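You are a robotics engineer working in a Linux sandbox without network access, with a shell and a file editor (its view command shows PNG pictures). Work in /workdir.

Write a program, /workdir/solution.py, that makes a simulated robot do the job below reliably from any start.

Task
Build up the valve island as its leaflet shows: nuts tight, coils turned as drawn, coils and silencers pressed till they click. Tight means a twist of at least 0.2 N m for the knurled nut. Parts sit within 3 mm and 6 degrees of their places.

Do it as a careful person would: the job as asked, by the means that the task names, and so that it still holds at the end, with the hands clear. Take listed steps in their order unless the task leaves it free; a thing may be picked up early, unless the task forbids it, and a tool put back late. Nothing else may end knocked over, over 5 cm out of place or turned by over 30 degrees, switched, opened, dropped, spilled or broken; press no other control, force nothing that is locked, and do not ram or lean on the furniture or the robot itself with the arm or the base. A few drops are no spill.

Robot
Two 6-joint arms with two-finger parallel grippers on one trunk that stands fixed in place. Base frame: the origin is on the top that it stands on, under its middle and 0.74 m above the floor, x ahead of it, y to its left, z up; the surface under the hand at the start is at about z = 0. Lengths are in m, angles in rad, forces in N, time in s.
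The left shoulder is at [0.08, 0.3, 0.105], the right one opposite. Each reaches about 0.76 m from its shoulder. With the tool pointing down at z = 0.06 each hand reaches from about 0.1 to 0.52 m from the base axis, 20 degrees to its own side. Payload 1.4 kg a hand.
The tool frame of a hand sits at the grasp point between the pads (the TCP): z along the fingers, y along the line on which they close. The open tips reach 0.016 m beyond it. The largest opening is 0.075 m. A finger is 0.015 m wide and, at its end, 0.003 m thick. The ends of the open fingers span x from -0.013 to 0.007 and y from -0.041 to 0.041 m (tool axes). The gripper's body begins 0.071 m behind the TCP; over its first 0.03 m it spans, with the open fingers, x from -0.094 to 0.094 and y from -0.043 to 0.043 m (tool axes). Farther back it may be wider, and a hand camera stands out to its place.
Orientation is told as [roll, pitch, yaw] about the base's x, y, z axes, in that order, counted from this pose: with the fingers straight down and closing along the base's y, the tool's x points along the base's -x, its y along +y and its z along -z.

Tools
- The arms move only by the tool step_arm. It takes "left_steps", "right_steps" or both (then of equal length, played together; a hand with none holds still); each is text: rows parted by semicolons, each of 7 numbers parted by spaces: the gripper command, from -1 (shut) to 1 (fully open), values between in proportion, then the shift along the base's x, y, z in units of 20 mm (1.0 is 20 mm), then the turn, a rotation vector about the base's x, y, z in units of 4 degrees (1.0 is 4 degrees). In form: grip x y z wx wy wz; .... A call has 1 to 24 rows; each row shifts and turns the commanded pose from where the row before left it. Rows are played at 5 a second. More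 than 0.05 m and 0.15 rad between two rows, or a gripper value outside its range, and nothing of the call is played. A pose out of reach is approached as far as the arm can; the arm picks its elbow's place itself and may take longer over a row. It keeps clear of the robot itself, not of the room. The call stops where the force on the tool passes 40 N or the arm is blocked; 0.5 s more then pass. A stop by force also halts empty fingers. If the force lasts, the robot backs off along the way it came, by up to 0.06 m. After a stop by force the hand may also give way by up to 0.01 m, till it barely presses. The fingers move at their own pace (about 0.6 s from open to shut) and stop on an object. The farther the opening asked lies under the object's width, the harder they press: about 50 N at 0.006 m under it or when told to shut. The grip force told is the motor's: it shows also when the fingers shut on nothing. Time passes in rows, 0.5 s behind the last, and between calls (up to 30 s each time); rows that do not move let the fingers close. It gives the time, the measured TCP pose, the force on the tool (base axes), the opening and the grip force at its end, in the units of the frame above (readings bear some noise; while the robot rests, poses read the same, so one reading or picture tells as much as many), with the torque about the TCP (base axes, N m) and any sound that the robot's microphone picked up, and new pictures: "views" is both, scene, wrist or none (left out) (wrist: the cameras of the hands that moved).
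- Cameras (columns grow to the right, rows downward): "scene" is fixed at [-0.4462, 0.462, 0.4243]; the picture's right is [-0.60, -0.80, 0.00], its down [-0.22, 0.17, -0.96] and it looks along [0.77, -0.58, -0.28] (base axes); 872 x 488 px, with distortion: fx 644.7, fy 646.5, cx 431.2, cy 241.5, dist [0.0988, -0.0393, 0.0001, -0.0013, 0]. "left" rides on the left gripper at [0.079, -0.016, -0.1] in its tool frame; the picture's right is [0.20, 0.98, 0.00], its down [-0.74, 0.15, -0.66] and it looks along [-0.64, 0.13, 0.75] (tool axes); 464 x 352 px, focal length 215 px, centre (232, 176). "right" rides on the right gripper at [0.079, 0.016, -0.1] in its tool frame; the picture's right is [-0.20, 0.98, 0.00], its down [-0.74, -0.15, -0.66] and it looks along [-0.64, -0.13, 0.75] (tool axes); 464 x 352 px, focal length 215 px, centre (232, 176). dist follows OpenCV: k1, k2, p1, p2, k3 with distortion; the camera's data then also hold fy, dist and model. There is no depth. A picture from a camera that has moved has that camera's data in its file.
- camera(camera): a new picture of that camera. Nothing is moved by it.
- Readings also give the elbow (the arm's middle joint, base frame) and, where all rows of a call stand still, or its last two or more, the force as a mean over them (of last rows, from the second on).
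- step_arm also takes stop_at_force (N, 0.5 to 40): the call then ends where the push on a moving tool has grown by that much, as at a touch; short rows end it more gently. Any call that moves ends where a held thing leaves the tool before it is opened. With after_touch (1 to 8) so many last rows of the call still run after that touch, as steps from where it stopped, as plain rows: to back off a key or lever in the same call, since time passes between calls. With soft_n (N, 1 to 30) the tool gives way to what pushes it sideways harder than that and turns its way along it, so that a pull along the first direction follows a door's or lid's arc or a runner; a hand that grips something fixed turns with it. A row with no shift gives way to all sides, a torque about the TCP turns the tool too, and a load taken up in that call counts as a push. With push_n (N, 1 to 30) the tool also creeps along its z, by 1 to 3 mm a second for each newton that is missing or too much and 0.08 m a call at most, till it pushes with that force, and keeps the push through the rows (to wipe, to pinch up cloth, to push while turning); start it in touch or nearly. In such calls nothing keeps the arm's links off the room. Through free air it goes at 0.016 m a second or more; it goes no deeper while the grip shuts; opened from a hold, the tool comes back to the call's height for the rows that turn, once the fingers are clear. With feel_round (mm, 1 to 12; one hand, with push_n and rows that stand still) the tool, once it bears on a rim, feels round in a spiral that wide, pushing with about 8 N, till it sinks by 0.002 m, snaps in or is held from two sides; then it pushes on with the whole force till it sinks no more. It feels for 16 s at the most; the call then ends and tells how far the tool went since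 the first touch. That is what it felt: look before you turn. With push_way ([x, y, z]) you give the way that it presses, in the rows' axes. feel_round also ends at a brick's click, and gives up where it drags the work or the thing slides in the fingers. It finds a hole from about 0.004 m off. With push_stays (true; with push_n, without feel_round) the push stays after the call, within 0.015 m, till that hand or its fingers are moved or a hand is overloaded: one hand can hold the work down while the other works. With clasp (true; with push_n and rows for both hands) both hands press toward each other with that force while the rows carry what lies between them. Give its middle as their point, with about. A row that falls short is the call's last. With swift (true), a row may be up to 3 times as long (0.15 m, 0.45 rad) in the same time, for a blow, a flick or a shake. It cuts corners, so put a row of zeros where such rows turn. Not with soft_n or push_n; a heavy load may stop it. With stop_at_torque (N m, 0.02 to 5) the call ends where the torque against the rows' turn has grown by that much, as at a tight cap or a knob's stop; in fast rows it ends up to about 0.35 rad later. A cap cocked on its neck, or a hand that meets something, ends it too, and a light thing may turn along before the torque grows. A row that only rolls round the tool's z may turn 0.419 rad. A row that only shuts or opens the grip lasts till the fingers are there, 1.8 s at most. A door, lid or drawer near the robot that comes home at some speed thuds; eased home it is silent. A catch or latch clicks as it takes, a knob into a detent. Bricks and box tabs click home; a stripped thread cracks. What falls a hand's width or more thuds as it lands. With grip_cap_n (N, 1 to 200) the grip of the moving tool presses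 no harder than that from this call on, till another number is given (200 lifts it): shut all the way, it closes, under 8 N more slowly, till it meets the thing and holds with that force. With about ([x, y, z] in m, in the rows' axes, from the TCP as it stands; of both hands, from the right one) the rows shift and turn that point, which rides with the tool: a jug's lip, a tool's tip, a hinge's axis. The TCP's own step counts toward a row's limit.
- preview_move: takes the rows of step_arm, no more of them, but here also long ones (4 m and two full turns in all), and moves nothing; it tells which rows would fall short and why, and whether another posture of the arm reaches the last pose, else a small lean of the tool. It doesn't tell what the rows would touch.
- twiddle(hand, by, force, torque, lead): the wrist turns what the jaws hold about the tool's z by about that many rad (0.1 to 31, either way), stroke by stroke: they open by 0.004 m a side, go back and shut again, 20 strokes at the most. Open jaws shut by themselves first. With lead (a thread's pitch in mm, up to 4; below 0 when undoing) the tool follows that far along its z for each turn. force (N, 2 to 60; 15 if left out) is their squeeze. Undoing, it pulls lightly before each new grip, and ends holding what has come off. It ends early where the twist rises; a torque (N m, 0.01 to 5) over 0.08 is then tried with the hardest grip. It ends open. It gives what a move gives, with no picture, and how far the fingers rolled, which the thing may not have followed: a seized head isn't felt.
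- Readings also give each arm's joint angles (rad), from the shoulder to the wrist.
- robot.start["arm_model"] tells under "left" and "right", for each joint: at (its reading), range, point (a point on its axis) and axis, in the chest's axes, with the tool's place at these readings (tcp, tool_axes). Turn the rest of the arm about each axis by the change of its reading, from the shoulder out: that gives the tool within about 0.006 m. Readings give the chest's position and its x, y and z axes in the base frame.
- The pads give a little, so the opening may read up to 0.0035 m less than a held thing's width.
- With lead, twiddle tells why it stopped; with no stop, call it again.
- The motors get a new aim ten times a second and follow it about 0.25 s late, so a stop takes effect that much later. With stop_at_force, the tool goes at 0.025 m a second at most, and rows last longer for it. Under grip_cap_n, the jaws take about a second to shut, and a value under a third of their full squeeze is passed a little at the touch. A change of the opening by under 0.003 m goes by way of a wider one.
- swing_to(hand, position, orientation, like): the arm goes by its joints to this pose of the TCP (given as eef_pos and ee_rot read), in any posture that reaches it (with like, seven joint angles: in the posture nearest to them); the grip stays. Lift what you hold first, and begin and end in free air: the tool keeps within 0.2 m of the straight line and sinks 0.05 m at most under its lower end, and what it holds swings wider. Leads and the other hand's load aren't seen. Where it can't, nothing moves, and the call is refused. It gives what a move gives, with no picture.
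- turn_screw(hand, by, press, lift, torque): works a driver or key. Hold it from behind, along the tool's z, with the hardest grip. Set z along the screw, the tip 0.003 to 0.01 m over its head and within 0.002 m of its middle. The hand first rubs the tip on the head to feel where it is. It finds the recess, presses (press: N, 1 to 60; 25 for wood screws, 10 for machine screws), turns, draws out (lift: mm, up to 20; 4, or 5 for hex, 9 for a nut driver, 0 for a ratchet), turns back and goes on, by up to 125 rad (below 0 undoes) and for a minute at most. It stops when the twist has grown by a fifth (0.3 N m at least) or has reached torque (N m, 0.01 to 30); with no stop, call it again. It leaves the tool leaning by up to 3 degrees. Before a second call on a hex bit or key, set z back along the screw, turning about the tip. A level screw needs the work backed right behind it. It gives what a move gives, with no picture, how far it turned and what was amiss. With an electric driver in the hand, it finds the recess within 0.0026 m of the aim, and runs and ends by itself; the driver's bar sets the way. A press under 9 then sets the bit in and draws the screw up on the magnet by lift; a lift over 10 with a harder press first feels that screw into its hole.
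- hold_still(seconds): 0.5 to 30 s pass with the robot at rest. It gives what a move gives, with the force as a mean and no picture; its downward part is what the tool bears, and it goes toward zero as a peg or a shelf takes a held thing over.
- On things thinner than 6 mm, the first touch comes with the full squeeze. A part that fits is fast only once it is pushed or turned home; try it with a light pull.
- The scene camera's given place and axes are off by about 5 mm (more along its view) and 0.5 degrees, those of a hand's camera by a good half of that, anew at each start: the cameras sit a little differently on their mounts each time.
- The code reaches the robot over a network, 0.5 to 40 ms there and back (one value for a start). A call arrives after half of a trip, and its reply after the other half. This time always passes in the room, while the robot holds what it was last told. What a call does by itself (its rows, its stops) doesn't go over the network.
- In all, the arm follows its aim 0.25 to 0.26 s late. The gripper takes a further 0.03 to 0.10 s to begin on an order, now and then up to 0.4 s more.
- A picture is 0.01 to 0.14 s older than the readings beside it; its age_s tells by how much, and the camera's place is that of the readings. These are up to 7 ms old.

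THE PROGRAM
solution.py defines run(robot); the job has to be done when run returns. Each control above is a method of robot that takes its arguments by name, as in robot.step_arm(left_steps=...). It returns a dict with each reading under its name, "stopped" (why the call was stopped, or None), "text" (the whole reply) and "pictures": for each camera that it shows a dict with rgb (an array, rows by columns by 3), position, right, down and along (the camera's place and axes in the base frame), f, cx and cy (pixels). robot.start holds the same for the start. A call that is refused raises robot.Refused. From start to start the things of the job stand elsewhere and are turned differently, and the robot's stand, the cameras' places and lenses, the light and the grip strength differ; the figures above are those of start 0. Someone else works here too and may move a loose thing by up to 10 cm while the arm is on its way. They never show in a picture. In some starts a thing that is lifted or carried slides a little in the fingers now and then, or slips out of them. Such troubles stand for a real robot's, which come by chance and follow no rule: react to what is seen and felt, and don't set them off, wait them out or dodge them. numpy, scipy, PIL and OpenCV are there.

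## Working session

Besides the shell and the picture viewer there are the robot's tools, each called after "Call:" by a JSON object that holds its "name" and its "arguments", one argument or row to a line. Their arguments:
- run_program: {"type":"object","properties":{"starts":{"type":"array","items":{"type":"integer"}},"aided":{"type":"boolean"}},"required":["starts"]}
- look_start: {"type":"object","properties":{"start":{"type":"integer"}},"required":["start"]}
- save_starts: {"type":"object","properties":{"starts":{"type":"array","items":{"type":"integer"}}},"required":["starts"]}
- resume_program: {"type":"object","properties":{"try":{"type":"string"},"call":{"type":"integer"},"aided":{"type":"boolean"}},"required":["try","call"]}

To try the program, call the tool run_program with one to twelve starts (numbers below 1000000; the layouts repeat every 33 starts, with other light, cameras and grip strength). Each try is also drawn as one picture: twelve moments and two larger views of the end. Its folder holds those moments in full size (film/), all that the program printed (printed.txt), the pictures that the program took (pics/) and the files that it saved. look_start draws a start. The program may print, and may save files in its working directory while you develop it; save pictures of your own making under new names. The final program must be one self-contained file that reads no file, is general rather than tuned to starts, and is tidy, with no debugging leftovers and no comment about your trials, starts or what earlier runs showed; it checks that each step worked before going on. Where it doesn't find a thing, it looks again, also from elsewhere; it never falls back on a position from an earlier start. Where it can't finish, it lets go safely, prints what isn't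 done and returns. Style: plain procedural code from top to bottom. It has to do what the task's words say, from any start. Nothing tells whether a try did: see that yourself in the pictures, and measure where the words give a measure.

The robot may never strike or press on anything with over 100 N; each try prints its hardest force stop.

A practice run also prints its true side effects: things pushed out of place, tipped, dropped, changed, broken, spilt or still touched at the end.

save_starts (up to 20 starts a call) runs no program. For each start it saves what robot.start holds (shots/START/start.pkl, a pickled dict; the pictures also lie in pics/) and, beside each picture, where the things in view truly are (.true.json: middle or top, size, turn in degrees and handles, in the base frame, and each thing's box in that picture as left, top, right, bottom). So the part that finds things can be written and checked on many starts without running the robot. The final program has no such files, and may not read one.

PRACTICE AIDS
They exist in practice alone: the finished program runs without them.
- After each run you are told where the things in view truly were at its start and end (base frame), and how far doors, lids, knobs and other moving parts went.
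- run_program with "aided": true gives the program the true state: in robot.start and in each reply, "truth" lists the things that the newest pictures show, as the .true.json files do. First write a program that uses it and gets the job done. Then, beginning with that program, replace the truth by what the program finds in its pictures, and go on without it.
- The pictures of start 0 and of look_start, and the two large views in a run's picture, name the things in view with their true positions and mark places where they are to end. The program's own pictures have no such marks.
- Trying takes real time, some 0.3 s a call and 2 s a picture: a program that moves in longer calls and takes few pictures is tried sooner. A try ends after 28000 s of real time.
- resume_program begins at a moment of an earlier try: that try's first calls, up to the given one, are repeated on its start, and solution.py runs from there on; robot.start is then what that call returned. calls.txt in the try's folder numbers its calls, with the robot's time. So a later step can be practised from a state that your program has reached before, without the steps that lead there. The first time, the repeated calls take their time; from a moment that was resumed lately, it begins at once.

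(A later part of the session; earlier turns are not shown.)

```bash
cd /workdir && cat src/10_geometry.py src/20_shapes.py src/30_fit.py
```

```text
"""Builds up the valve island: valves, knurled nuts, coils, silencers.

Frames: a hand's frame has x away from its camera, y along the closing line and z up the fingers. A part's
frame lies in its underside, with x toward the valve's pin or the coil's plug. The manifold's frame lies in
the middle of its top, with x toward its back. Shapes are written in mm, everything else is in m and rad.
"""
import itertools
import re

import cv2
import numpy as np
from scipy.optimize import least_squares
from scipy.spatial import ConvexHull
from scipy.spatial.distance import cdist
from scipy.spatial.transform import Rotation

SIDE = {"left": 1.0, "right": -1.0}
OTHER = {"left": "right", "right": "left"}
BASES = {hand: np.array([0.06, 0.3 * side, 0.105]) for hand, side in SIDE.items()}
OPEN = 0.075
JOINT_LOW = np.array([-2.2, -0.85, 0.45, -1.535, -1.535, -2.059])
JOINT_HIGH = np.array([2.2, 2.059, 3.054, 1.535, 1.535, 2.059])


# ---------------------------------------------------------------- frames and kinematics

def rx(a):
    c, s = np.cos(a), np.sin(a)
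    return np.array([[1, 0, 0], [0, c, -s], [0, s, c]])


def ry(a):
    c, s = np.cos(a), np.sin(a)
    return np.array([[c, 0, s], [0, 1, 0], [-s, 0, c]])


def rz(a):
    c, s = np.cos(a), np.sin(a)
    return np.array([[c, -s, 0], [s, c, 0], [0, 0, 1]])


def frame(R=np.eye(3), p=(0, 0, 0)):
    T = np.eye(4)
    T[:3, :3], T[:3, 3] = R, p
    return T


def shift(x=0.0, y=0.0, z=0.0):
    return frame(p=(x, y, z))


def inv(T):
    return frame(T[:3, :3].T, -T[:3, :3].T @ T[:3, 3])


def apply(T, P):
    return np.asarray(P) @ T[:3, :3].T + T[:3, 3]


def moved(T, d):
    """T after a shift d[:3] and a turn d[3:] in its own axes."""
    return T @ frame(cv2.Rodrigues(np.array(d[3:], float))[0], d[:3])


def delta(A, B):
    """The step d for which moved(A, d) is B."""
    T = inv(A) @ B
    return np.r_[T[:3, 3], Rotation.from_matrix(T[:3, :3]).as_rotvec()]


def yaw_of(T):
    return np.arctan2(T[1, 0] - T[0, 1], T[0, 0] + T[1, 1])


def tilt_of(T):
    return np.arccos(np.clip(T[2, 2], -1, 1))


def norm(v):
    return np.linalg.norm(v, axis=-1)


def links(base, q):
    """The frames of the six links and of the hand."""
    out, T = [], np.eye(4)
    for p, R in ((base, rz(q[0])), ((0.02, 0, 0), ry(q[1])), ((0, 0, 0.264), ry(q[2] - np.pi / 2)),
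                 ((0.245, 0, 0.06), ry(q[3] - np.pi / 2)), ((0, 0, -0.074), rx(q[4])), ((0, 0, 0), rz(q[5])),
                 ((-0.044, 0, -0.1663), np.eye(3))):
        T = T @ frame(R, p)
        out.append(T)
    return out


def forward(base, q):
    return links(base, q)[-1]


def inverse(base, T):
    """The joint angles for one or many poses of the hand; NaN beyond the arm's length."""
    x, y, z = np.moveaxis(T[..., :3, :] @ (0.044, 0, 0.1663, 1) - base, -1, 0)
    turn = np.arctan2(y, x)
    R = np.moveaxis(T, (-2, -1), (0, 1))
    ahead, aside = np.cos(turn) * R[0] + np.sin(turn) * R[1], np.cos(turn) * R[1] - np.sin(turn) * R[0]
    pitch = np.arctan2(ahead[2], R[2, 2])
    r, z = np.hypot(x, y) - 0.02 + 0.074 * np.sin(pitch), z + 0.074 * np.cos(pitch)
    upper, fore = 0.264, np.hypot(0.245, 0.06)
    cosine = (r * r + z * z - upper ** 2 - fore ** 2) / (2 * upper * fore)
    bend = np.arccos(np.where(np.abs(cosine) > 1, np.nan, cosine))
    shoulder = np.arctan2(r, z) - np.arctan2(fore * np.sin(bend), upper + fore * cosine)
    elbow = bend + np.arctan2(0.06, 0.245)
    return np.stack([turn, shoulder, elbow, np.pi + pitch - shoulder - elbow,
                     -np.arcsin(np.clip(aside[2], -1, 1)), np.arctan2(aside[0], aside[1])], axis=-1)


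# ---------------------------------------------------------------- shapes

def box(x0, x1, y0, y1, z0, z1):
    return "box", np.array([x0, y0, z0]) / 1000, np.array([x1, y1, z1]) / 1000


def cone(x, y, z0, z1, r0, r1=None):
    return ("cone",) + tuple(v / 1000 for v in (x, y, z0, z1, r0, r1 or r0))


def ring(x, y, z, r):
    return "ring", x / 1000, y / 1000, z / 1000, r / 1000


def line(a, b):
    return "line", np.array(a) / 1000, np.array(b) / 1000


def corners(piece):
    if piece[0] == "box":
        return np.array(list(itertools.product(*zip(piece[1], piece[2]))))
    x, y, z0, z1, r0, r1 = piece[1:]
    a = np.linspace(0, 2 * np.pi, 16, endpoint=False)
    return np.vstack([np.c_[x + r * np.cos(a), y + r * np.sin(a), z + 0 * a] for z, r in ((z0, r0), (z1, r1))])


def shape(*pieces):
    """A model made of pieces, with the corners and face planes of the solid ones."""
    solid = [corners(piece) for piece in pieces if piece[0] in ("box", "cone")]
    planes = [np.unique(ConvexHull(P).equations.round(7), axis=0) for P in solid]
    return {"pieces": pieces, "solids": solid, "planes": planes}


STATIONS = {"blue": 50, "yellow": 0, "red": -50}
PORTS = np.array([(x, y, 0) for y in STATIONS.values() for x in (4, 19, 34)]) / 1000
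MANIFOLD_TOP = 0.032
SHAPES = {
    "manifold": shape(
        box(-45.8, 45.8, -111.9, 111.9, -28.8, 0), box(-50.2, 50.2, -133.2, 133.2, -32, -28.8),
        *[ring(x, y, 0.1, 4.8) for x, y, _ in PORTS * 1000], ring(0, -93.9, 0, 5.4), ring(0, 93.9, 0, 5.4),
        *[cone(-14, y, 0, 40, 3.8) for y in STATIONS.values()],
        *[cone(-34, y, 0, 8.4, 2.9) for y in STATIONS.values()]),
    "valve": shape(box(-44, 44, -14, 14, 0, 27.7), cone(28, 0, 27.7, 51, 4.9), ring(-14, 0, 27.7, 4.15),
                   ring(-34, 0, 27.7, 3.0), ring(-14, 0, 0, 4.15), ring(-34, 0, 0, 3.0)),
    "nut": shape(cone(0, 0, 0, 5, 9), cone(0, 0, 5, 15.8, 13.05), ring(0, 0, 16, 4.15), ring(0, 0, 0, 4.15)),
    "coil": shape(box(-14.9, 14.9, -13.9, 13.9, 0, 25.8), box(14.9, 30.8, -9.8, 9.8, 0.5, 19.7),
                  ring(0, 0, 25.8, 5.05), ring(0, 0, 0, 5.05), ring(23.8, 0, 20.2, 2.2)),
    "silencer": shape(cone(0, 0, 0, 12, 4.9), cone(0, 0, 12, 16.5, 8.8), cone(0, 0, 16.5, 43.3, 8.6, 6.4)),
    "stand": shape(box(-19, 19, -41, 41, 0, 18), ring(0, -20, 18, 5.4), ring(0, 20, 18, 5.4)),
    "leaflet": shape(box(0, 1, -210, 210, 0, 299)),
}
ROUND = ("nut", "silencer")
LEAFLET_LEAN = frame(ry(np.radians(28)))


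def middle(kind):
    P = np.vstack(SHAPES[kind]["solids"])
    return (P.min(0) + P.max(0)) / 2


def rest(kind, R):
    """The pose of a part that lies on the table at the origin, turned by R."""
    x, y, _ = R @ middle(kind)
    return frame(R, (-x, -y, -(np.vstack(SHAPES[kind]["solids"]) @ R[2]).min()))


QUARTER = np.pi / 2
RESTS = {kind: [rest(kind, R) for R in [np.eye(3)] + fallen] for kind, fallen in {
    "valve": [rx(QUARTER), rx(-QUARTER), ry(QUARTER), ry(-QUARTER)],
    "nut": [rx(np.pi), ry(QUARTER)],
    "coil": [rx(np.pi), rx(QUARTER), rx(-QUARTER), ry(-QUARTER)],
    "silencer": [ry(QUARTER + 0.085)],
    "stand": []}.items()}

# Corners of the two fingers of the left hand as (x, distance from the pad, z); the right hand is its mirror.
FINGERS = {
    -1: {"tip": (-5.3, -0.2, -14.6), "nail": (-5.7, 2.5, -15.1), "knee": (-6.0, 7.5, 12.9),
         "knuckle": (-6.1, 24.9, 54.7), "root": (-6.1, 25.0, 62.6), "heel": (10.7, -0.1, -10.8),
         "back": (47.8, 1.8, 34.2), "inner": (-5.5, 4.3, 62.1), "far": (43.9, 24.6, 62.9)},
    1: {"tip": (-4.9, 0.4, -15.1), "nail": (-6.5, 2.4, -14.0), "knee": (-6.6, 7.2, 13.1),
        "knuckle": (-6.5, 22.6, 49.3), "root": (-5.0, 24.4, 59.8), "heel": (6.9, 0.0, -13.4),
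        "back": (48.1, 2.1, 33.9), "inner": (-5.5, 4.3, 62.1), "far": (43.9, 24.6, 62.9)},
}


def finger(hand, side, width):
    """The corners of one finger in the hand's frame, in mm."""
    return {name: np.array([x, SIDE[hand] * side * (width * 500 + y), z])
            for name, (x, y, z) in FINGERS[side].items()}


def gripper_shape(hand, width):
    """The edges of the open gripper that its own camera sees."""
    lines = []
    for side in FINGERS:
        at = finger(hand, side, width)
        names = ["back", "heel", "tip", "nail", "knee", "knuckle", "root"] + ["far"] * (side < 0)
        lines += [line(at[a], at[b]) for a, b in zip(names, names[1:])]
    s, half = SIDE[hand], width * 500
    lines.append(line((-5.4, s * (half - 30.5), 64.0), (-5.4, s * (half - 20), 64.0)))
    lines.append(line((2.1, s * (8 - half), 70.7), (2.1, s * (half - 42), 70.7)))
    return shape(*lines)


# ---------------------------------------------------------------- fitting a shape to a hand camera's picture

FOCAL, CENTRE, SIZE = 214.8, np.array([231.5, 175.5]), (352, 464)


def pixels(Q):
    """Where points given in the camera's frame lie in its picture."""
    return Q[..., :2] / np.maximum(Q[..., 2:], 0.004) * FOCAL + CENTRE


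def in_picture(uv, border=0):
    return np.all((uv >= border) & (uv <= np.array(SIZE[::-1]) - 1 - border), axis=-1)


def sample(image, uv, method=cv2.INTER_NEAREST):
    flat = np.asarray(uv, np.float32).reshape(-1, uv.shape[-2], 2)
    out = cv2.remap(image, flat, None, method, borderMode=cv2.BORDER_REPLICATE)
    return out.reshape(uv.shape[:-1] + image.shape[2:])


def paint(mask, solids, X):
    """Marks in the mask what the solids cover when they stand at X in the camera's frame."""
    for P in solids:
        Q = apply(X, P)
        if Q[:, 2].max() > 0.02:
            hull = cv2.convexHull((pixels(Q).clip(-4000, 4000) * 8).astype(np.int32))
            cv2.fillConvexPoly(mask, hull, 1, shift=3)
    return mask


def grown(mask, by):
    return cv2.dilate(mask.astype(np.uint8), cv2.getStructuringElement(cv2.MORPH_ELLIPSE, (2 * by + 1,) * 2))


def hidden(P, eye, planes):
    """Which points have one of the convex solids between themselves and the eye."""
    out = np.zeros(len(P), bool)
    for E in planes:
        slope = (P - eye) @ E[:, :3].T + 1e-12
        t = -(E[:, :3] @ eye + E[:, 3] + 1e-4) / slope
        out |= np.where(slope < 0, t, 0).max(1).clip(0) < np.where(slope > 0, t, 1).min(1).clip(None, 1)
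    return out


def outline(model, eye, step):
    """Points on the model's edges that the eye can see, and the edges' directions there."""
    lines, circles = [], []
    for piece in model["pieces"]:
        if piece[0] == "box":
            c = corners(piece)
            lines += [(c[i], c[i | bit]) for i in range(8) for bit in (1, 2, 4) if not i & bit]
        elif piece[0] == "line":
            lines.append(piece[1:])
        elif piece[0] == "ring":
            circles.append(piece[1:])
        else:
            x, y, z0, z1, r0, r1 = piece[1:]
            circles += [(x, y, z0, r0), (x, y, z1, r1)]
            radius = r0 + (r1 - r0) * (eye[2] - z0) / (z1 - z0)
            half = np.arccos(np.clip(radius / np.hypot(eye[0] - x, eye[1] - y), -1, 1))
            for a in np.arctan2(eye[1] - y, eye[0] - x) + np.array([-half, half]):
                lines.append([np.array([x + r * np.cos(a), y + r * np.sin(a), z]) for z, r in ((z0, r0), (z1, r1))])
    P, D = [], []
    for a, b in lines:
        n = max(2, int(norm(b - a) / step))
        P.append(a + np.outer((np.arange(n) + 0.5) / n, b - a))
        D.append(np.tile((b - a) / norm(b - a), (n, 1)))
    for x, y, z, r in circles:
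        a = np.linspace(0, 2 * np.pi, max(16, int(9 * r / step)), endpoint=False)
        P.append(np.c_[x + r * np.cos(a), y + r * np.sin(a), z + 0 * a])
        D.append(np.c_[-np.sin(a), np.cos(a), 0 * a])
    P, D = np.vstack(P), np.vstack(D)
    seen = ~hidden(P, eye, model["planes"])
    return P[seen], D[seen]


def match_edges(image, mask, model, X, reach):
    """Seeks, across each visible edge point of the model, the edge in the picture."""
    eye = inv(X)[:3, 3]
    P, D = outline(model, eye, 3 * min(norm(eye), 0.3) / FOCAL)
    Q = apply(X, P)
    uv = pixels(Q)
    ok = (Q[:, 2] > 0.02) & in_picture(uv, 3)
    if ok.sum() >= 12:
        ok &= sample(mask, uv) == 0
    if ok.sum() < 12:
        return None
    P, D, Q, uv = P[ok], D[ok], Q[ok], uv[ok]
    along = pixels(apply(X, P + D * 1e-4)) - uv
    along /= norm(along)[:, None] + 1e-12
    across = np.c_[-along[:, 1], along[:, 0]]
    s = np.arange(-reach - 1, reach + 1.01, 0.5)
    strip = sum(sample(image, (uv + k * along)[:, None] + across[:, None] * s[:, None], cv2.INTER_CUBIC)
                for k in (-1, 0, 1)) / 3
    slope = norm(strip[:, 2:] - strip[:, :-2])
    before, here, after, s = slope[:, :-2], slope[:, 1:-1], slope[:, 2:], s[2:-2]
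    merit = (here >= before) * (here > after) * np.minimum(here, 60) ** 0.7 * np.exp(-(s / reach) ** 2)
    best = np.arange(len(P)), merit.argmax(1)
    bend = np.minimum(before[best] - 2 * here[best] + after[best], -1e-6)
    pull = FOCAL / Q[:, 2:] * np.c_[across, -(across * Q[:, :2]).sum(1) / Q[:, 2]] @ X[:3, :3]
    return {"offset": s[best[1]] + 0.25 * np.clip((before[best] - after[best]) / bend, -1, 1),
            "weight": (merit[best] > 0) * np.clip((here[best] - 3.5) / 10, 0, 1),
            "jacobian": np.c_[pull, np.cross(P, pull)], "seen": ok.mean(), "uv": uv}


def spread(*sigma):
    """The covariance of a pose from its spreads in mm (three) and degrees (three)."""
    return np.diag(np.r_[np.array(sigma[:3]) / 1000, np.radians(sigma[3:])] ** 2)


def fit(image, mask, model, X, covariance, reaches=(5, 3, 2, 2), expected=None):
    """Moves the model from its pose X in the camera's frame onto the picture's edges.

    Gives the pose, the share of the edge points that met an edge (score), the share that was in view (seen)
    and what the picture alone tells about the pose (information).
    """
    expected = X if expected is None else expected
    prior = np.linalg.inv(covariance)
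    for reach in reaches:
        found = match_edges(image, mask, model, X, reach)
        if found is None:
            return {"pose": X, "score": 0.0, "seen": 0.0, "count": 0}
        J, offset, step, off = found["jacobian"], found["offset"], np.zeros(6), delta(expected, X)
        for scale in (0.6, 0.6, 0.4, 0.3, 0.3, 0.3):
            w = found["weight"] / (1 + ((offset - J @ step) / (reach * scale)) ** 2) ** 2
            information = J.T @ (J * w[:, None])
            step = np.linalg.solve(information + prior, J.T @ (w * offset) - prior @ off)
        X = moved(X, step)
    met = (found["weight"] > 0.15) & (np.abs(offset - J @ step) < 0.8)
    return {"pose": X, "score": met.mean(), "seen": found["seen"], "count": met.sum(), "information": information,
            "uv": found["uv"], "met": met,  # DEV
            }


def dark_spots(rgb):
    """The middles and long diameters of the dark ellipses in a picture."""
    grey = cv2.GaussianBlur(rgb.max(2), (0, 0), 0.7)
    out = []
    for level in (18, 25, 35, 48, 65, 85, 110, 140):
        for contour in cv2.findContours((grey < level).astype(np.uint8), cv2.RETR_LIST, cv2.CHAIN_APPROX_NONE)[0]:
            if not 8 < len(contour) < 150 or cv2.contourArea(contour, True) > 0:
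                continue
            centre, (a, b), angle = cv2.fitEllipse(contour)
            if not (2 < a and b < 3.5 * a) or any(norm(np.subtract(centre, spot[:2])) < 3 for spot in out):
                continue
            radii = norm((contour[:, 0] - centre) @ rz(np.radians(angle))[:2, :2] / (a, b))
            if radii.std() * np.sqrt(a * b) < 0.4:
                out.append((*centre, b + 1))
    return np.reshape(out, (-1, 3))
```

```bash
cd /workdir && cat src/40_calib.py src/50_motion.py src/60_look.py
```

```text
# ---------------------------------------------------------------- what is known, and the arms' calibration

MOUNTS = {
    hand: frame(np.diag([-1.0, 1, -1]) @ Rotation.from_rotvec(turn).as_matrix(), (-0.0786, -0.016 * SIDE[hand], 0.1003))
    for hand, turn in (("left", (-0.599, -0.488, 1.304)), ("right", (-0.514, -0.632, 1.690)))}
OFFSET_SPREAD = np.radians([0.7, 0.6, 0.6, 3.0, 3.0, 3.0])
JOINT_PLAY = np.radians([0.08, 0.08, 0.1, 0.3, 0.2, 0.15])

ARMS = {}
WORLD = {}


def begin(robot):
    WORLD.clear()
    WORLD.update(robot=robot, manifold=None, sightings=[], views=[], parts=[], leaflet=None, heard="", failed=[],
                 chance=np.random.default_rng(0))
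    for hand in SIDE:
        ARMS[hand] = {"offsets": np.zeros(6), "base": BASES[hand], "mount": MOUNTS[hand],
                      "finger_mount": MOUNTS[hand], "grip": OPEN, "held": None}
    note(robot.start)
    for arm in ARMS.values():
        arm.update(aim=arm["read"], home=arm["joints"])


def note(reply):
    """Takes over the readings of a reply."""
    for hand, arm in ARMS.items():
        arm["read"] = frame(Rotation.from_euler("xyz", reply[hand + "_ee_rot"]).as_matrix(), reply[hand + "_eef_pos"])
        s, q = SIDE[hand], reply[hand + "_joint angles"]
        told = np.array([-s * q[0], q[1], q[3], q[4], s * (q[5] - np.pi / 2), s * q[6]])
        finer = inverse(BASES[hand], arm["read"])
        arm["joints"] = finer if np.abs(finer - told).max() < 0.02 else told
        arm["width"] = reply[hand + "_width"]
        arm["force"] = np.array(reply[hand + "_ft_force"])
        arm["torque"] = np.array(reply[hand + "_torque"])
    return reply


def joints(hand):
    return ARMS[hand]["joints"] + ARMS[hand]["offsets"]


def hand_pose(hand):
    return forward(ARMS[hand]["base"], joints(hand))


def camera_pose(view):
    arm = ARMS[view["hand"]]
    return forward(arm["base"], view["joints"] + arm["offsets"]) @ arm["mount"]


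def gripper_mask(hand, width):
    solids = [corners(box(-5, 90, -40, 40, 69, 88))]
    for side in FINGERS:
        at = finger(hand, side, width)
        solids.append(np.array([at[name] for name in ("tip", "nail", "heel", "knee", "back", "inner")]) / 1000)
        solids.append(np.array([at[name] for name in at if name not in ("tip", "nail", "heel")]
                               + [at["back"] + (30, 0, 34)]) / 1000)
    solids.append(corners(box(-6, 40, SIDE[hand] * (width * 500 - 36), SIDE[hand] * (width * 500 + 25), 63, 70)))
    return grown(paint(np.zeros(SIZE, np.uint8), solids, inv(ARMS[hand]["mount"])), 3)


def calibrate_mount(hand, views):
    """Finds where the camera sits on the hand from how it sees the open fingers."""
    nominal, nothing = inv(MOUNTS[hand]), np.zeros(SIZE, np.uint8)
    lever = twists(np.eye(4), MOUNTS[hand])
    covariance = lever @ spread(3, 3, 4, 0.2, 0.2, 0.2) @ lever.T

    def fit_view(view, X, reaches):
        return fit(view["image"], nothing, gripper_shape(hand, view["width"]), X, covariance, reaches, nominal)

    starts = [shift(x, y, z) @ nominal for x in (-0.004, 0, 0.004) for y in (-0.004, 0, 0.004) for z in (-0.003, 0.003)]
    rough = max((fit_view(view, X, (8, 6, 4, 3, 2)) for view in views[:2] for X in starts), key=lambda f: f["score"])
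    steps = [delta(MOUNTS[hand], inv(fit_view(view, rough["pose"], (3, 2, 2))["pose"])) for view in views]
    ARMS[hand]["mount"] = ARMS[hand]["finger_mount"] = moved(MOUNTS[hand], np.median(steps, axis=0))
    log('mount', hand, rough['score'], np.median(steps, axis=0) * 1e3, np.std(steps, axis=0) * 1e3)  # DEV


def twists(T, about):
    """How T moves, in its own axes, when it rides on the frame `about` and that shifts or turns."""
    R, p = T[:3, :3].T @ about[:3, :3], apply(inv(T), about[:3, 3])
    return np.block([[R, np.cross(p, R.T).T], [np.zeros((3, 3)), R]])


def joint_twists(T, hand, q):
    axes = zip(links(ARMS[hand]["base"], q + ARMS[hand]["offsets"]), (5, 4, 4, 4, 3, 5))
    return np.stack([twists(T, link)[:, axis] for link, axis in axes], axis=1)


def add_sighting(view, found):
    """Keeps a fit of the manifold for the calibration."""
    J = joint_twists(camera_pose(view) @ found["pose"], view["hand"], view["joints"])
    covariance = np.linalg.inv(found["information"] + np.eye(6)) + J * JOINT_PLAY ** 2 @ J.T
    WORLD["sightings"].append({"hand": view["hand"], "joints": view["joints"], "pose": found["pose"],
                               "weight": np.linalg.inv(covariance + spread(0.2, 0.2, 0.2, 0.05, 0.05, 0.05))})


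def calibrate():
    """Solves for the manifold's place and each arm's joint offsets, base and camera mount from all sightings."""
    unit, mount_spread = np.eye(34), np.r_[[0.0005] * 3, np.radians([0.15] * 3)]
    rows = {hand: np.split(unit[first:first + 15], [6, 9]) for hand, first in zip(ARMS, (4, 19))}
    for tolerance in (1e9, 1e9, 100, 20, 20, 20):
        M = WORLD["manifold"]
        terms = [(unit[:4], np.array([0, 0, MANIFOLD_TOP - M[2, 3], 0]), np.diag([1, 1, 0.0002 ** -2, 1]))]
        for hand, arm in ARMS.items():
            offsets, base, mount = rows[hand]
            home = frame(p=forward(arm["base"], arm["home"] + arm["offsets"])[:3, 3])
            terms += [(offsets, -arm["offsets"], np.diag(OFFSET_SPREAD ** -2)),
                      (mount, delta(arm["mount"], arm["finger_mount"]), np.diag(mount_spread ** -2)),
                      (base + joint_twists(home, hand, arm["home"])[:3] @ offsets,
                       (forward(BASES[hand], arm["home"]) - home)[:3, 3], np.eye(3) / 0.003 ** 2)]
        for sighting in WORLD["sightings"]:
            offsets, base, mount = rows[sighting["hand"]]
            camera = camera_pose(sighting)
            seen = camera @ sighting["pose"]
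            J = (joint_twists(seen, sighting["hand"], sighting["joints"]) @ offsets + twists(seen, camera) @ mount
                 + twists(seen, np.eye(4))[:, :3] @ base - np.eye(6)[:, [0, 1, 2, 5]] @ unit[:4])
            error = delta(seen, M)
            sighting["misfit"] = error @ sighting["weight"] @ error
            terms.append((J, error, sighting["weight"] / (1 + sighting["misfit"] / tolerance)))
        step = np.linalg.solve(sum(J.T @ W @ J for J, _, W in terms), sum(J.T @ W @ error for J, error, W in terms))
        WORLD["manifold"] = moved(M, np.r_[step[:3], 0, 0, step[3]])
        for hand, arm in ARMS.items():
            offsets, base, mount = (block @ step for block in rows[hand])
            arm.update(offsets=arm["offsets"] + offsets, base=arm["base"] + base, mount=moved(arm["mount"], mount))


def on_plane(camera, uv, z):
    """The points at height z that a camera sees at these pixels."""
    rays = np.c_[(uv - CENTRE) / FOCAL, np.ones(len(uv))] @ camera[:3, :3].T
    return camera[:3, 3] + rays * ((z - camera[2, 3]) / np.minimum(rays[:, 2:], -1e-3))


def find_manifold(view):
    """Fits the bare manifold in a view, starting from the pattern of its nine ports."""
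    camera, spots = camera_pose(view), dark_spots(view["rgb"])
    P = on_plane(camera, spots[:, :2], MANIFOLD_TOP)
    size = spots[:, 2] / FOCAL * apply(inv(camera), P)[:, 2]
    likely = (size > 0.006) & (size < 0.02)
    spots, z = spots[likely], P[likely, 0] + 1j * P[likely, 1]
    ports, guesses = PORTS[:, 0] + 1j * PORTS[:, 1], {}
    for (i, j), a in itertools.product(itertools.permutations(range(len(z)), 2), range(6)):
        turn = (z[j] - z[i]) / (ports[a + 3] - ports[a])
        if 0.75 < abs(turn) < 1.33:
            gap = np.abs(((ports - ports[a]) * turn + z[i])[:, None] - z)
            hit = gap.min(1) < 0.005
            if hit.sum() >= 5:
                centre = z[i] - turn * ports[a]
                guesses[tuple(np.where(hit, gap.argmin(1), -1))] = (
                    hit.sum() - gap.min(1)[hit].sum() / 0.01,
                    frame(rz(np.angle(turn)), (centre.real, centre.imag, MANIFOLD_TOP)))
    fits = []
    for match in sorted(guesses, key=lambda m: -guesses[m][0])[:6]:
        X, match = inv(camera) @ guesses[match][1], np.array(match)

        def misfit(d):
            seen = pixels(apply(moved(X, d), PORTS[match >= 0]))
            return np.r_[(seen - spots[match[match >= 0], :2]).ravel() / 0.3, d[3:] / 0.06]

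        X = moved(X, least_squares(misfit, np.zeros(6), loss="soft_l1").x)
        fits.append(fit(view["image"], view["mask"], SHAPES["manifold"], X, spread(10, 10, 10, 3, 3, 3), (5, 4, 3, 2, 2)))
    fits = [f for f in fits if f["score"] > 0.62 and f["count"] > 150 and tilt_of(camera @ f["pose"]) < 0.25]
    return max(fits, key=lambda f: f["score"], default=None)


# ---------------------------------------------------------------- room to move

def beads(a, b, radius, spacing):
    """Balls in a row from a to b (mm), as rows of x, y, z and radius in m."""
    n = int(norm(np.subtract(b, a)) / spacing) + 2
    return np.c_[np.linspace(a, b, n), np.full(n, radius)] / 1000


def placed(T, balls):
    return np.c_[apply(T, balls[:, :3]), balls[:, 3]]


POLE = np.vstack([beads((0, 0, 0), (0, 0, 25), 52, 25), beads((0, 0, 60), (-5, 0, 85), 40, 25),
                  beads((-10, 0, 110), (-200, 0, 600), 21, 25)])
UPPER_ARM = np.vstack([beads((0, 0, 0), (0, 0, 45), 44, 25), beads((0, 0, 70), (0, 0, 190), 34, 25),
                       beads((0, 0, 215), (0, 0, 264), 46, 25)])
FOREARM = beads((45, 0, 55), (245, 0, 60), 35, 25)
WRIST = beads((45, 0, -30), (50, 0, -74), 38, 50)
FOOT_PLATES = [corners(box(24, 96, y - 100, y + 100, 0, 3)) for y in (-300, 300)]
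LOOSE_TOP = 0.055
CELL = 0.01
GRID = np.stack(np.meshgrid(np.arange(-0.4, 1.0, CELL), np.arange(-1.1, 1.1, CELL), 0.0, indexing="ij"), -1)[:, :, 0]


def on_map(table, P):
    """What a map of the table holds under these points."""
    cells = np.rint((P[..., :2] - GRID[0, 0, :2]) / CELL).astype(int).clip(0, np.array(table.shape) - 1)
    return table[cells[..., 0], cells[..., 1]]


def hand_balls(hand, width):
    """Balls that cover the hand, its camera and its fingers."""
    half, s = max(43, width * 500 + 25) - 4, SIDE[hand]
    rail = [(-3, -half, 66), (48, -half, 66), (90, -half, 73), (90, half, 73), (48, half, 66), (-3, half, 66)]
    rows = [beads(a, b, 4, 16) for a, b in zip(rail, rail[1:] + rail[:1])]
    rows += [beads((44, 0, 115), (44, 0, 190), 35, 40), beads((-86, -17 * s, 108), (-84, -17 * s, 110), 19, 9),
             beads((-65, -14 * s, 118), (0, 0, 145), 11, 25)]
    for side in (-1, 1):
        y = side * (width * 500 + np.array([1, 2, 6.5, 23, 16]))
        rows += [beads(a, b, 1, 6) for a, b in (
            ((-6, y[1], -15), (11, y[1], -15)), ((-6, y[1], -15), (-6, y[2], 13)), ((-6, y[2], 13), (-6, y[3], 52)),
            ((11, y[1], -15), (31, y[2], 13)), ((31, y[2], 13), (48, y[4], 34)), ((48, y[4], 34), (72, y[3], 62)),
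            ((11, y[0], -13), (72, y[0], 62)))]
    return np.vstack(rows)


def part_balls(kind):
    """Balls along the edges of a part."""
    rows = []
    for P in SHAPES[kind]["solids"]:
        if len(P) == 8:
            rows += [beads(P[i] * 1000, P[i | bit] * 1000, 0, 8) for i in range(8) for bit in (1, 2, 4) if not i & bit]
        else:
            rows.append(np.c_[P[::2], np.zeros(len(P) // 2)])
    return np.vstack(rows)


def arm_balls(hand, frames):
    """Balls that cover the arm's foot and its two long links."""
    foot = beads((60, 300 * SIDE[hand], 0), (60, 300 * SIDE[hand], 60), 38, 30)
    return foot, np.vstack([placed(frames[1], UPPER_ARM), placed(frames[2], FOREARM)])


def whole_arm(hand, q=None):
    frames = links(ARMS[hand]["base"], joints(hand) if q is None else q)
    return np.vstack([*arm_balls(hand, frames), placed(frames[3], WRIST), placed(frames[6], hand_balls(hand, OPEN))])


def things(but=()):
    """What stands on the table, as pairs of pose and solids."""
    out = [(part["pose"], SHAPES[part["kind"]]["solids"]) for part in WORLD["parts"]
           if part["state"] in ("loose", "placed") and not any(part is other for other in but)]
    out.append((np.eye(4), FOOT_PLATES))
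    if WORLD["manifold"] is not None:
        out.append((WORLD["manifold"], SHAPES["manifold"]["solids"] + [corners(box(-60, -46, -64, 64, -22, -6))]))
    if WORLD["leaflet"] is not None:
        out.append((WORLD["leaflet"], [corners(box(-9, 120, -220, 220, 0, 320))]))
    return out


def room(hand, width=None, but=(), floor=LOOSE_TOP, other=None):
    """Gathers what clearance() needs: the moving balls and all that they must keep off."""
    arm, held = ARMS[hand], ARMS[hand]["held"]
    tool = hand_balls(hand, max(arm["width"], arm["grip"]) if width is None else width)
    if held:
        tool = np.vstack([tool, placed(held["in_hand"], part_balls(held["kind"]))])
    boxes = [(inv(T), P.min(0), P.max(0)) for T, solids in things(but) for P in solids]
    into, low, high = (np.array(column) for column in zip(*boxes))
    return {"hand": hand, "tool": tool, "opening": width, "floor": floor,
            "fixed": np.vstack([POLE + (0, 0, 0, 0.004), whole_arm(OTHER[hand], other) + (0, 0, 0, 0.014)]),
            "turn": into[:, :3, :3].transpose(0, 2, 1),
            "offset": (into[:, :3, 3] - (low + high) / 2)[:, None], "half": (high - low)[:, None] / 2}


def ball_gap(A, B):
    return (cdist(A[:, :3], B[:, :3]) - A[:, 3:] - B[:, 3]).min()


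def clearance(space, q):
    """The least distance of the arm at these joint angles from anything else."""
    frames = links(ARMS[space["hand"]]["base"], q)
    tool = np.vstack([placed(frames[6], space["tool"]), placed(frames[3], WRIST)])
    foot, arm = arm_balls(space["hand"], frames)
    balls = np.vstack([tool, arm[5:]])
    beyond = np.abs(balls[:, :3] @ space["turn"] + space["offset"]) - space["half"]
    gaps = norm(beyond.clip(0)) + beyond.max(2).clip(None, 0) - balls[:, 3]
    wrist_ahead = apply(inv(frames[0]), frames[4][:3, 3])[0] - 0.06
    return min(gaps.min(), ball_gap(balls, space["fixed"]), ball_gap(tool, np.vstack([foot, arm[:-4]])), wrist_ahead,
               (tool[:, 2] - tool[:, 3]).min() - space["floor"], (on_map(WORLD["open"], balls) - balls[:, 3]).min())


def between(a, b, step):
    """Joint angles on the way from a to b, with the wrist's joints allowed longer steps."""
    return np.linspace(a, b, int(norm((b - a) * (1, 1, 1, 0.7, 0.6, 0.5)) / step) + 2)[1:]


def route(space, start, goal, margin):
    """Joint angles through which the arm gets from start to goal with room to spare, or None."""
    ends = [(q, clearance(space, q)) for q in (start, goal)]

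    def free(q):
        return clearance(space, q) > min([margin] + [gap - 0.002 + 0.03 * norm(q - end) for end, gap in ends])

    def open_way(a, b):
        way = between(a, b, 0.035)
        return all(free(q) for q in way[2::5]) and all(free(q) for q in way)

    if open_way(start, goal):
        return [goal]
    chance = np.random.default_rng(0)
    trees = [[(start, [])], [(goal, [goal])]]
    for attempt in range(300):
        share = (0.5, 0.0, 1.0)[attempt % 3] if attempt < 12 else chance.uniform()
        q = start + share * (goal - start)
        lift = 0.08 * (attempt // 3 + 1) if attempt < 12 else chance.uniform(0, 0.4)
        q = q + lift * np.array([0, -0.6, -0.4, 0.6, 0, 0]) + chance.normal(0, 0.3 * (attempt >= 12), 6)
        q = q.clip(JOINT_LOW + 0.12, JOINT_HIGH - 0.12)
        if not free(q) or tilt_of(forward(BASES["left"], q)) > 1.0:
            continue
        ways = [next((way for node, way in sorted(tree, key=lambda n: norm(n[0] - q))[:3] if open_way(node, q)), None)
                for tree in trees]
        if None not in ways:
            return ways[0] + [q] + ways[1][::-1]
        for tree, way in zip(trees, ways):
            if way is not None:
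                tree.append((q, way + [q]))
    return None


# ---------------------------------------------------------------- moving

def rows(hand, path, opening):
    """The steps from pose to pose of a path, as the robot takes them."""
    steps = [(2 * opening / OPEN - 1, *(b[:3, 3] - a[:3, 3]) / 0.02,
              *Rotation.from_matrix(b[:3, :3] @ a[:3, :3].T).as_rotvec() / np.radians(4)) for a, b in zip(path, path[1:])]
    return {hand + "_steps": "; ".join(" ".join("%.4f" % v for v in step) for step in steps)}


def play(hand, aims, **options):
    """Sends the hand through these poses (as the motors read them); tells whether it ran to their end."""
    arm, path = ARMS[hand], [ARMS[hand]["aim"]]
    for aim in aims:
        last, d = path[-1], delta(path[-1], aim)
        n = int(max(norm(d[:3]) / 0.045, norm(d[3:]) / 0.145)) + 1
        path += [moved(last, d * k / n) for k in range(1, n)] + [aim]
    for first in range(0, len(path) - 1, 24):
        stretch = path[first:first + 25]
        reply = note(WORLD["robot"].step_arm(**rows(hand, stretch, arm["grip"]), **options))
        arm["aim"] = stretch[-1]
        WORLD["heard"] += str(reply.get("heard") or "")
        log('play', hand, len(stretch) - 1, options, 'lag', mm(delta(arm['aim'], arm['read'])), 'F', arm['force'], 'T', arm['torque'], 'w', arm['width'], reply[hand + '_grasp_force'])  # DEV
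        lag = norm(delta(arm["aim"], arm["read"]) * (1, 1, 1, 0.1, 0.1, 0.1))
        if reply["stopped"] or "out of reach" in reply["text"] or lag > 0.03:
            arm["aim"] = arm["read"]
            if reply["stopped"] or lag > 0.008:
                return False
    return True


def as_read(hand, T):
    """The pose that the motors read when the hand truly is at T."""
    q = inverse(ARMS[hand]["base"], T)
    if np.isnan(q).any():
        return T @ inv(hand_pose(hand)) @ ARMS[hand]["read"]
    return forward(BASES[hand], q - ARMS[hand]["offsets"])


def leeway(hand, T):
    """How far the joints stay from their limits at one or many poses; below zero out of reach."""
    q = inverse(ARMS[hand]["base"], T)
    both = np.stack([q, q - ARMS[hand]["offsets"]])
    return np.nan_to_num(np.minimum(both - JOINT_LOW, JOINT_HIGH - both).min(axis=(0, -1)), nan=-1.0)


def posture(hand, T):
    return inverse(ARMS[hand]["base"], T)


def glide(hand, T, stride=0.02, **options):
    """Moves the hand straight to T."""
    start, goal = ARMS[hand]["aim"], as_read(hand, T)
    d = delta(start, goal)
    n = int(max(norm(d[:3]) / stride, norm(d[3:]) / 0.12)) + 1
    return play(hand, [moved(start, d * (k + 1) / n) for k in range(n)], **options)


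def come_to_rest(hand):
    """In free air the hand rests about where it is told to; this corrects the record of that after a push."""
    arm = ARMS[hand]
    arm["aim"] = moved(arm["aim"], 0.6 * delta(arm["aim"], arm["read"]))


def permitted(hand, poses, opening):
    """Asks the robot, which gives its own body a wide berth, whether it would take the hand to these poses."""
    arm = ARMS[hand]
    way = np.linspace(joints(hand), posture(hand, poses[0]), 4)[1:-1] - arm["offsets"]
    path = [arm["aim"]] + [forward(BASES[hand], q) for q in way] + [as_read(hand, T) for T in poses]
    text = WORLD["robot"].preview_move(**rows(hand, path, opening))["text"]
    short = re.search(r"fall short: row ([\d, ]*\d).*robot's body", text)
    return not short or int(short.group(1).split()[-1]) <= len(way)


def travel(hand, goal, margin=0.02):
    """Takes the arm to these joint angles round all that is in the way; tells whether it got there."""
    arm = ARMS[hand]
    for _ in range(2):
        space, start = room(hand), joints(hand)
        stops = route(space, start, goal, margin) or route(space, start, goal, margin / 3)
        if stops is None:
            log('NO ROUTE', hand, start, goal)  # DEV
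            return False
        way = np.vstack([between(a, b, 0.06) for a, b in zip([start] + stops, stops)])
        if play(hand, [forward(BASES[hand], q - arm["offsets"]) for q in way]):
            come_to_rest(hand)
            return True
        if arm["held"] and arm["width"] < 0.003:
            break
        margin += 0.02
    return False


def grip(hand, width, **options):
    ARMS[hand]["grip"] = min(max(width, 0.0), OPEN)
    return play(hand, [ARMS[hand]["aim"]], **options)


# ---------------------------------------------------------------- looking round

TABLE_TONE = np.array([-0.31, 0.0], np.float32)
PARKED = np.array([0.0, -0.4, 1.75, 1.4, 0.0, 0.0])


def tones(rgb):
    """Red and blue against green, as logarithms."""
    level = np.log(cv2.GaussianBlur(np.asarray(rgb, np.float32), (0, 0), 0.9) + 6)
    return level[..., ::2] - level[..., 1:2]


def balance_colours(hand, rgb):
    """Finds a camera's colour cast from the grey gripper and the table."""
    tone = tones(rgb)
    off = tone - TABLE_TONE
    table = norm(off - np.median(tone[300:340, 120:340], axis=(0, 1))) < 0.15
    ARMS[hand]["cast"] = np.median(off[table], axis=0) if table.any() else np.zeros(2, np.float32)


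def look(hand, picture=None):
    """A picture of the hand's camera, with all that is needed to use it later."""
    rgb = (picture or WORLD["robot"].camera(camera=hand)["pictures"][hand])["rgb"]
    rgb = np.ascontiguousarray(rgb, np.uint8)
    arm = ARMS[hand]
    if "cast" not in arm:
        balance_colours(hand, rgb)
    view = {"hand": hand, "rgb": rgb, "image": cv2.GaussianBlur(rgb.astype(np.float32), (0, 0), 0.6),
            "joints": arm["joints"], "width": arm["width"], "tone": tones(rgb) - arm["cast"]}
    into, robot = inv(camera_pose(view)), np.zeros(SIZE, np.uint8)
    own = arm_balls(hand, links(arm["base"], joints(hand)))
    for ball in placed(into, np.vstack([POLE, whole_arm(OTHER[hand]), *own])):
        if ball[2] > 0.02:
            cv2.circle(robot, pixels(ball[:3]).astype(int).tolist(), int((ball[3] + 0.003) * FOCAL / ball[2]), 1, -1)
    view["mask"] = gripper_mask(hand, arm["width"]) | robot
    table, green = (norm(view["tone"] - TABLE_TONE) < 0.15) & (view["mask"] == 0), view["image"][..., 1]
    view["light"] = green / (np.median(green[table]) if table.any() else 100)
    view["table"] = (table & (view["light"] > 0.38)).astype(np.uint8)
    view["colours"] = colours(view)
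    return view


def in_sight(camera, mask, P, far):
    """Which points a camera sees from near enough and steeply enough, and their pixels."""
    Q = apply(inv(camera), P)
    uv, distance = pixels(Q), norm(Q)
    seen = in_picture(uv, 6) & (distance < far) & (camera[2, 3] - P[..., 2] > 0.45 * distance)
    return seen & (sample(mask, uv) == 0), uv


def footprint(T, solids, margin):
    """The cells of the map that lie under the solids or near them."""
    cells = (apply(T, np.vstack(solids))[:, 1::-1] - GRID[0, 0, 1::-1]) / CELL
    under = cv2.fillConvexPoly(np.zeros(GRID.shape[:2], np.uint8), cv2.convexHull(np.rint(cells).astype(np.int32)), 1)
    return grown(under, round(margin / CELL)) > 0


def map_table():
    """Maps where bare table was seen. Wide stretches without any may hold something tall, and the arms keep off."""
    bare, looks = np.zeros(GRID.shape[:2], bool), np.zeros(GRID.shape[:2])
    for view in WORLD["views"]:
        camera = camera_pose(view)
        seen, uv = in_sight(camera, view["mask"], GRID, 0.6)
        bare |= seen & (sample(cv2.erode(view["table"], np.ones((5, 5), np.uint8)), uv) > 0)
        looks += in_sight(camera, grown(view["mask"], 10), GRID, 0.45)[0] * view["fresh"]
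    known = bare | (GRID[..., 0] < 0.33) & (np.abs(GRID[..., 1]) < 0.39) | (norm(np.abs(GRID) - (0, 0.3, 0)) < 0.16)
    for T, solids in things():
        known |= footprint(T, solids, 0.04)
    wide = grown(cv2.distanceTransform((~known).astype(np.uint8), cv2.DIST_L2, 5) > 9, 13) & ~known
    inside, outside = (cv2.distanceTransform(cells, cv2.DIST_L2, 5) for cells in (wide, 1 - wide))
    WORLD.update(bare=bare, looks=looks, open=(outside - inside) * CELL)


def go_and_look(hand, merit, least):
    """Looks from the posture whose camera pose has the most merit, if that is worth it."""
    ARMS[hand]["grip"] = OPEN
    arm, chance, space = ARMS[hand], WORLD["chance"], room(hand)
    Q = chance.uniform((-1.9, -0.7, 0.8, -0.75, -0.25, -1.95), (1.9, 0.9, 2.4, 0.25, 0.25, 1.95), (1500, 6))
    Q[:, 3] += np.pi - Q[:, 1] - Q[:, 2]
    poses = [(q, forward(arm["base"], q)) for q in Q[Q[:, 3] < 1.42]]
    rated = [(merit(T @ arm["mount"]), q) for q, T in poses if 0.095 < T[2, 3] < 0.26]
    rated = sorted((r for r in rated if r[0] > least), key=lambda r: -r[0] / (6 + norm(r[1] - joints(hand))))
    for q in itertools.islice((q for _, q in rated if clearance(space, q) > 0.025), 3):
        if travel(hand, q, 0.025):
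            return look(hand)
    return None


def keep(view):
    """Adds a view to what is known of the table."""
    WORLD["views"].append(view)
    view["fresh"] = True
    found = all(part["state"] != "placed" for part in WORLD["parts"]) and find_manifold(view)
    if found:
        add_sighting(view, found)
        if WORLD["manifold"] is None:
            seen = camera_pose(view) @ found["pose"]
            WORLD["manifold"] = frame(rz(yaw_of(seen)), (*seen[:2, 3], MANIFOLD_TOP))
        calibrate()
    map_table()


def sweep(hand):
    """Looks over the arm's half of the table until all of it was seen twice."""
    mask, cells = grown(gripper_mask(hand, OPEN), 10), GRID[::3, ::3]
    half = (cells[..., 0] > 0) & (cells[..., 1] * SIDE[hand] > -0.03) & (norm(cells - BASES[hand]) < 0.68)
    half &= norm(cells - BASES[hand] * (1, 1, 0)) > 0.06
    for _ in range(14):
        looks, inside = WORLD["looks"][::3, ::3], WORLD["open"][::3, ::3]
        need = half * ((looks == 0) * (inside > -0.06) + (inside > 0.01) * (2 - looks).clip(0) ** 2)
        P, need = cells[need > 0], need[need > 0]
        view = len(P) and go_and_look(hand, lambda camera: need @ in_sight(camera, mask, P, 0.45)[0], 10)
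        if not view:
            break
        keep(view)


def look_at(hand, point, distance, earlier=()):
    """Looks at a point from about this distance, and otherwise than from the earlier camera poses."""
    mask = grown(gripper_mask(hand, OPEN), 20)

    def merit(camera):
        seen, uv = in_sight(camera, mask, np.array([point]), 0.45)
        novelty = min([1.0] + [norm(delta(camera, other) * (5, 5, 5, 1, 1, 1)) for other in earlier if seen[0]])
        off = np.r_[(uv[0] - (232, 100)) / (200, 110), (norm(camera[:3, 3] - point) - distance) / 0.12]
        return seen[0] * novelty / (1 + off @ off)

    return go_and_look(hand, merit, 0.02)


def park(hand):
    return np.abs(joints(hand) - PARKED).max() < 0.12 or travel(hand, PARKED)


def survey():
    """Draws both arms back, calibrates them and maps the table."""
    first = {hand: look(hand, WORLD["robot"].start["pictures"][hand]) for hand in SIDE}
    for hand in SIDE:
        play(hand, [forward(BASES[hand], q) for q in between(joints(hand), PARKED, 0.06)])
    for hand in SIDE:
        view = look(hand)
        calibrate_mount(hand, [first[hand], view])
        keep(look(hand, view))
    for hand in SIDE:
        sweep(hand)
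        park(hand)
    for hand in SIDE if WORLD["manifold"] is not None else ():
        calibrate_mount(hand, [view for view in WORLD["views"] if view["hand"] == hand])
        for _ in range(6):
            earlier = [camera_pose(s) for s in WORLD["sightings"] if s["hand"] == hand and norm(s["pose"][:3, 3]) < 0.3]
            view = len(earlier) < 6 and look_at(hand, WORLD["manifold"][:3, 3], 0.19, earlier)
            if not view:
                break
            keep(view)
        park(hand)
```

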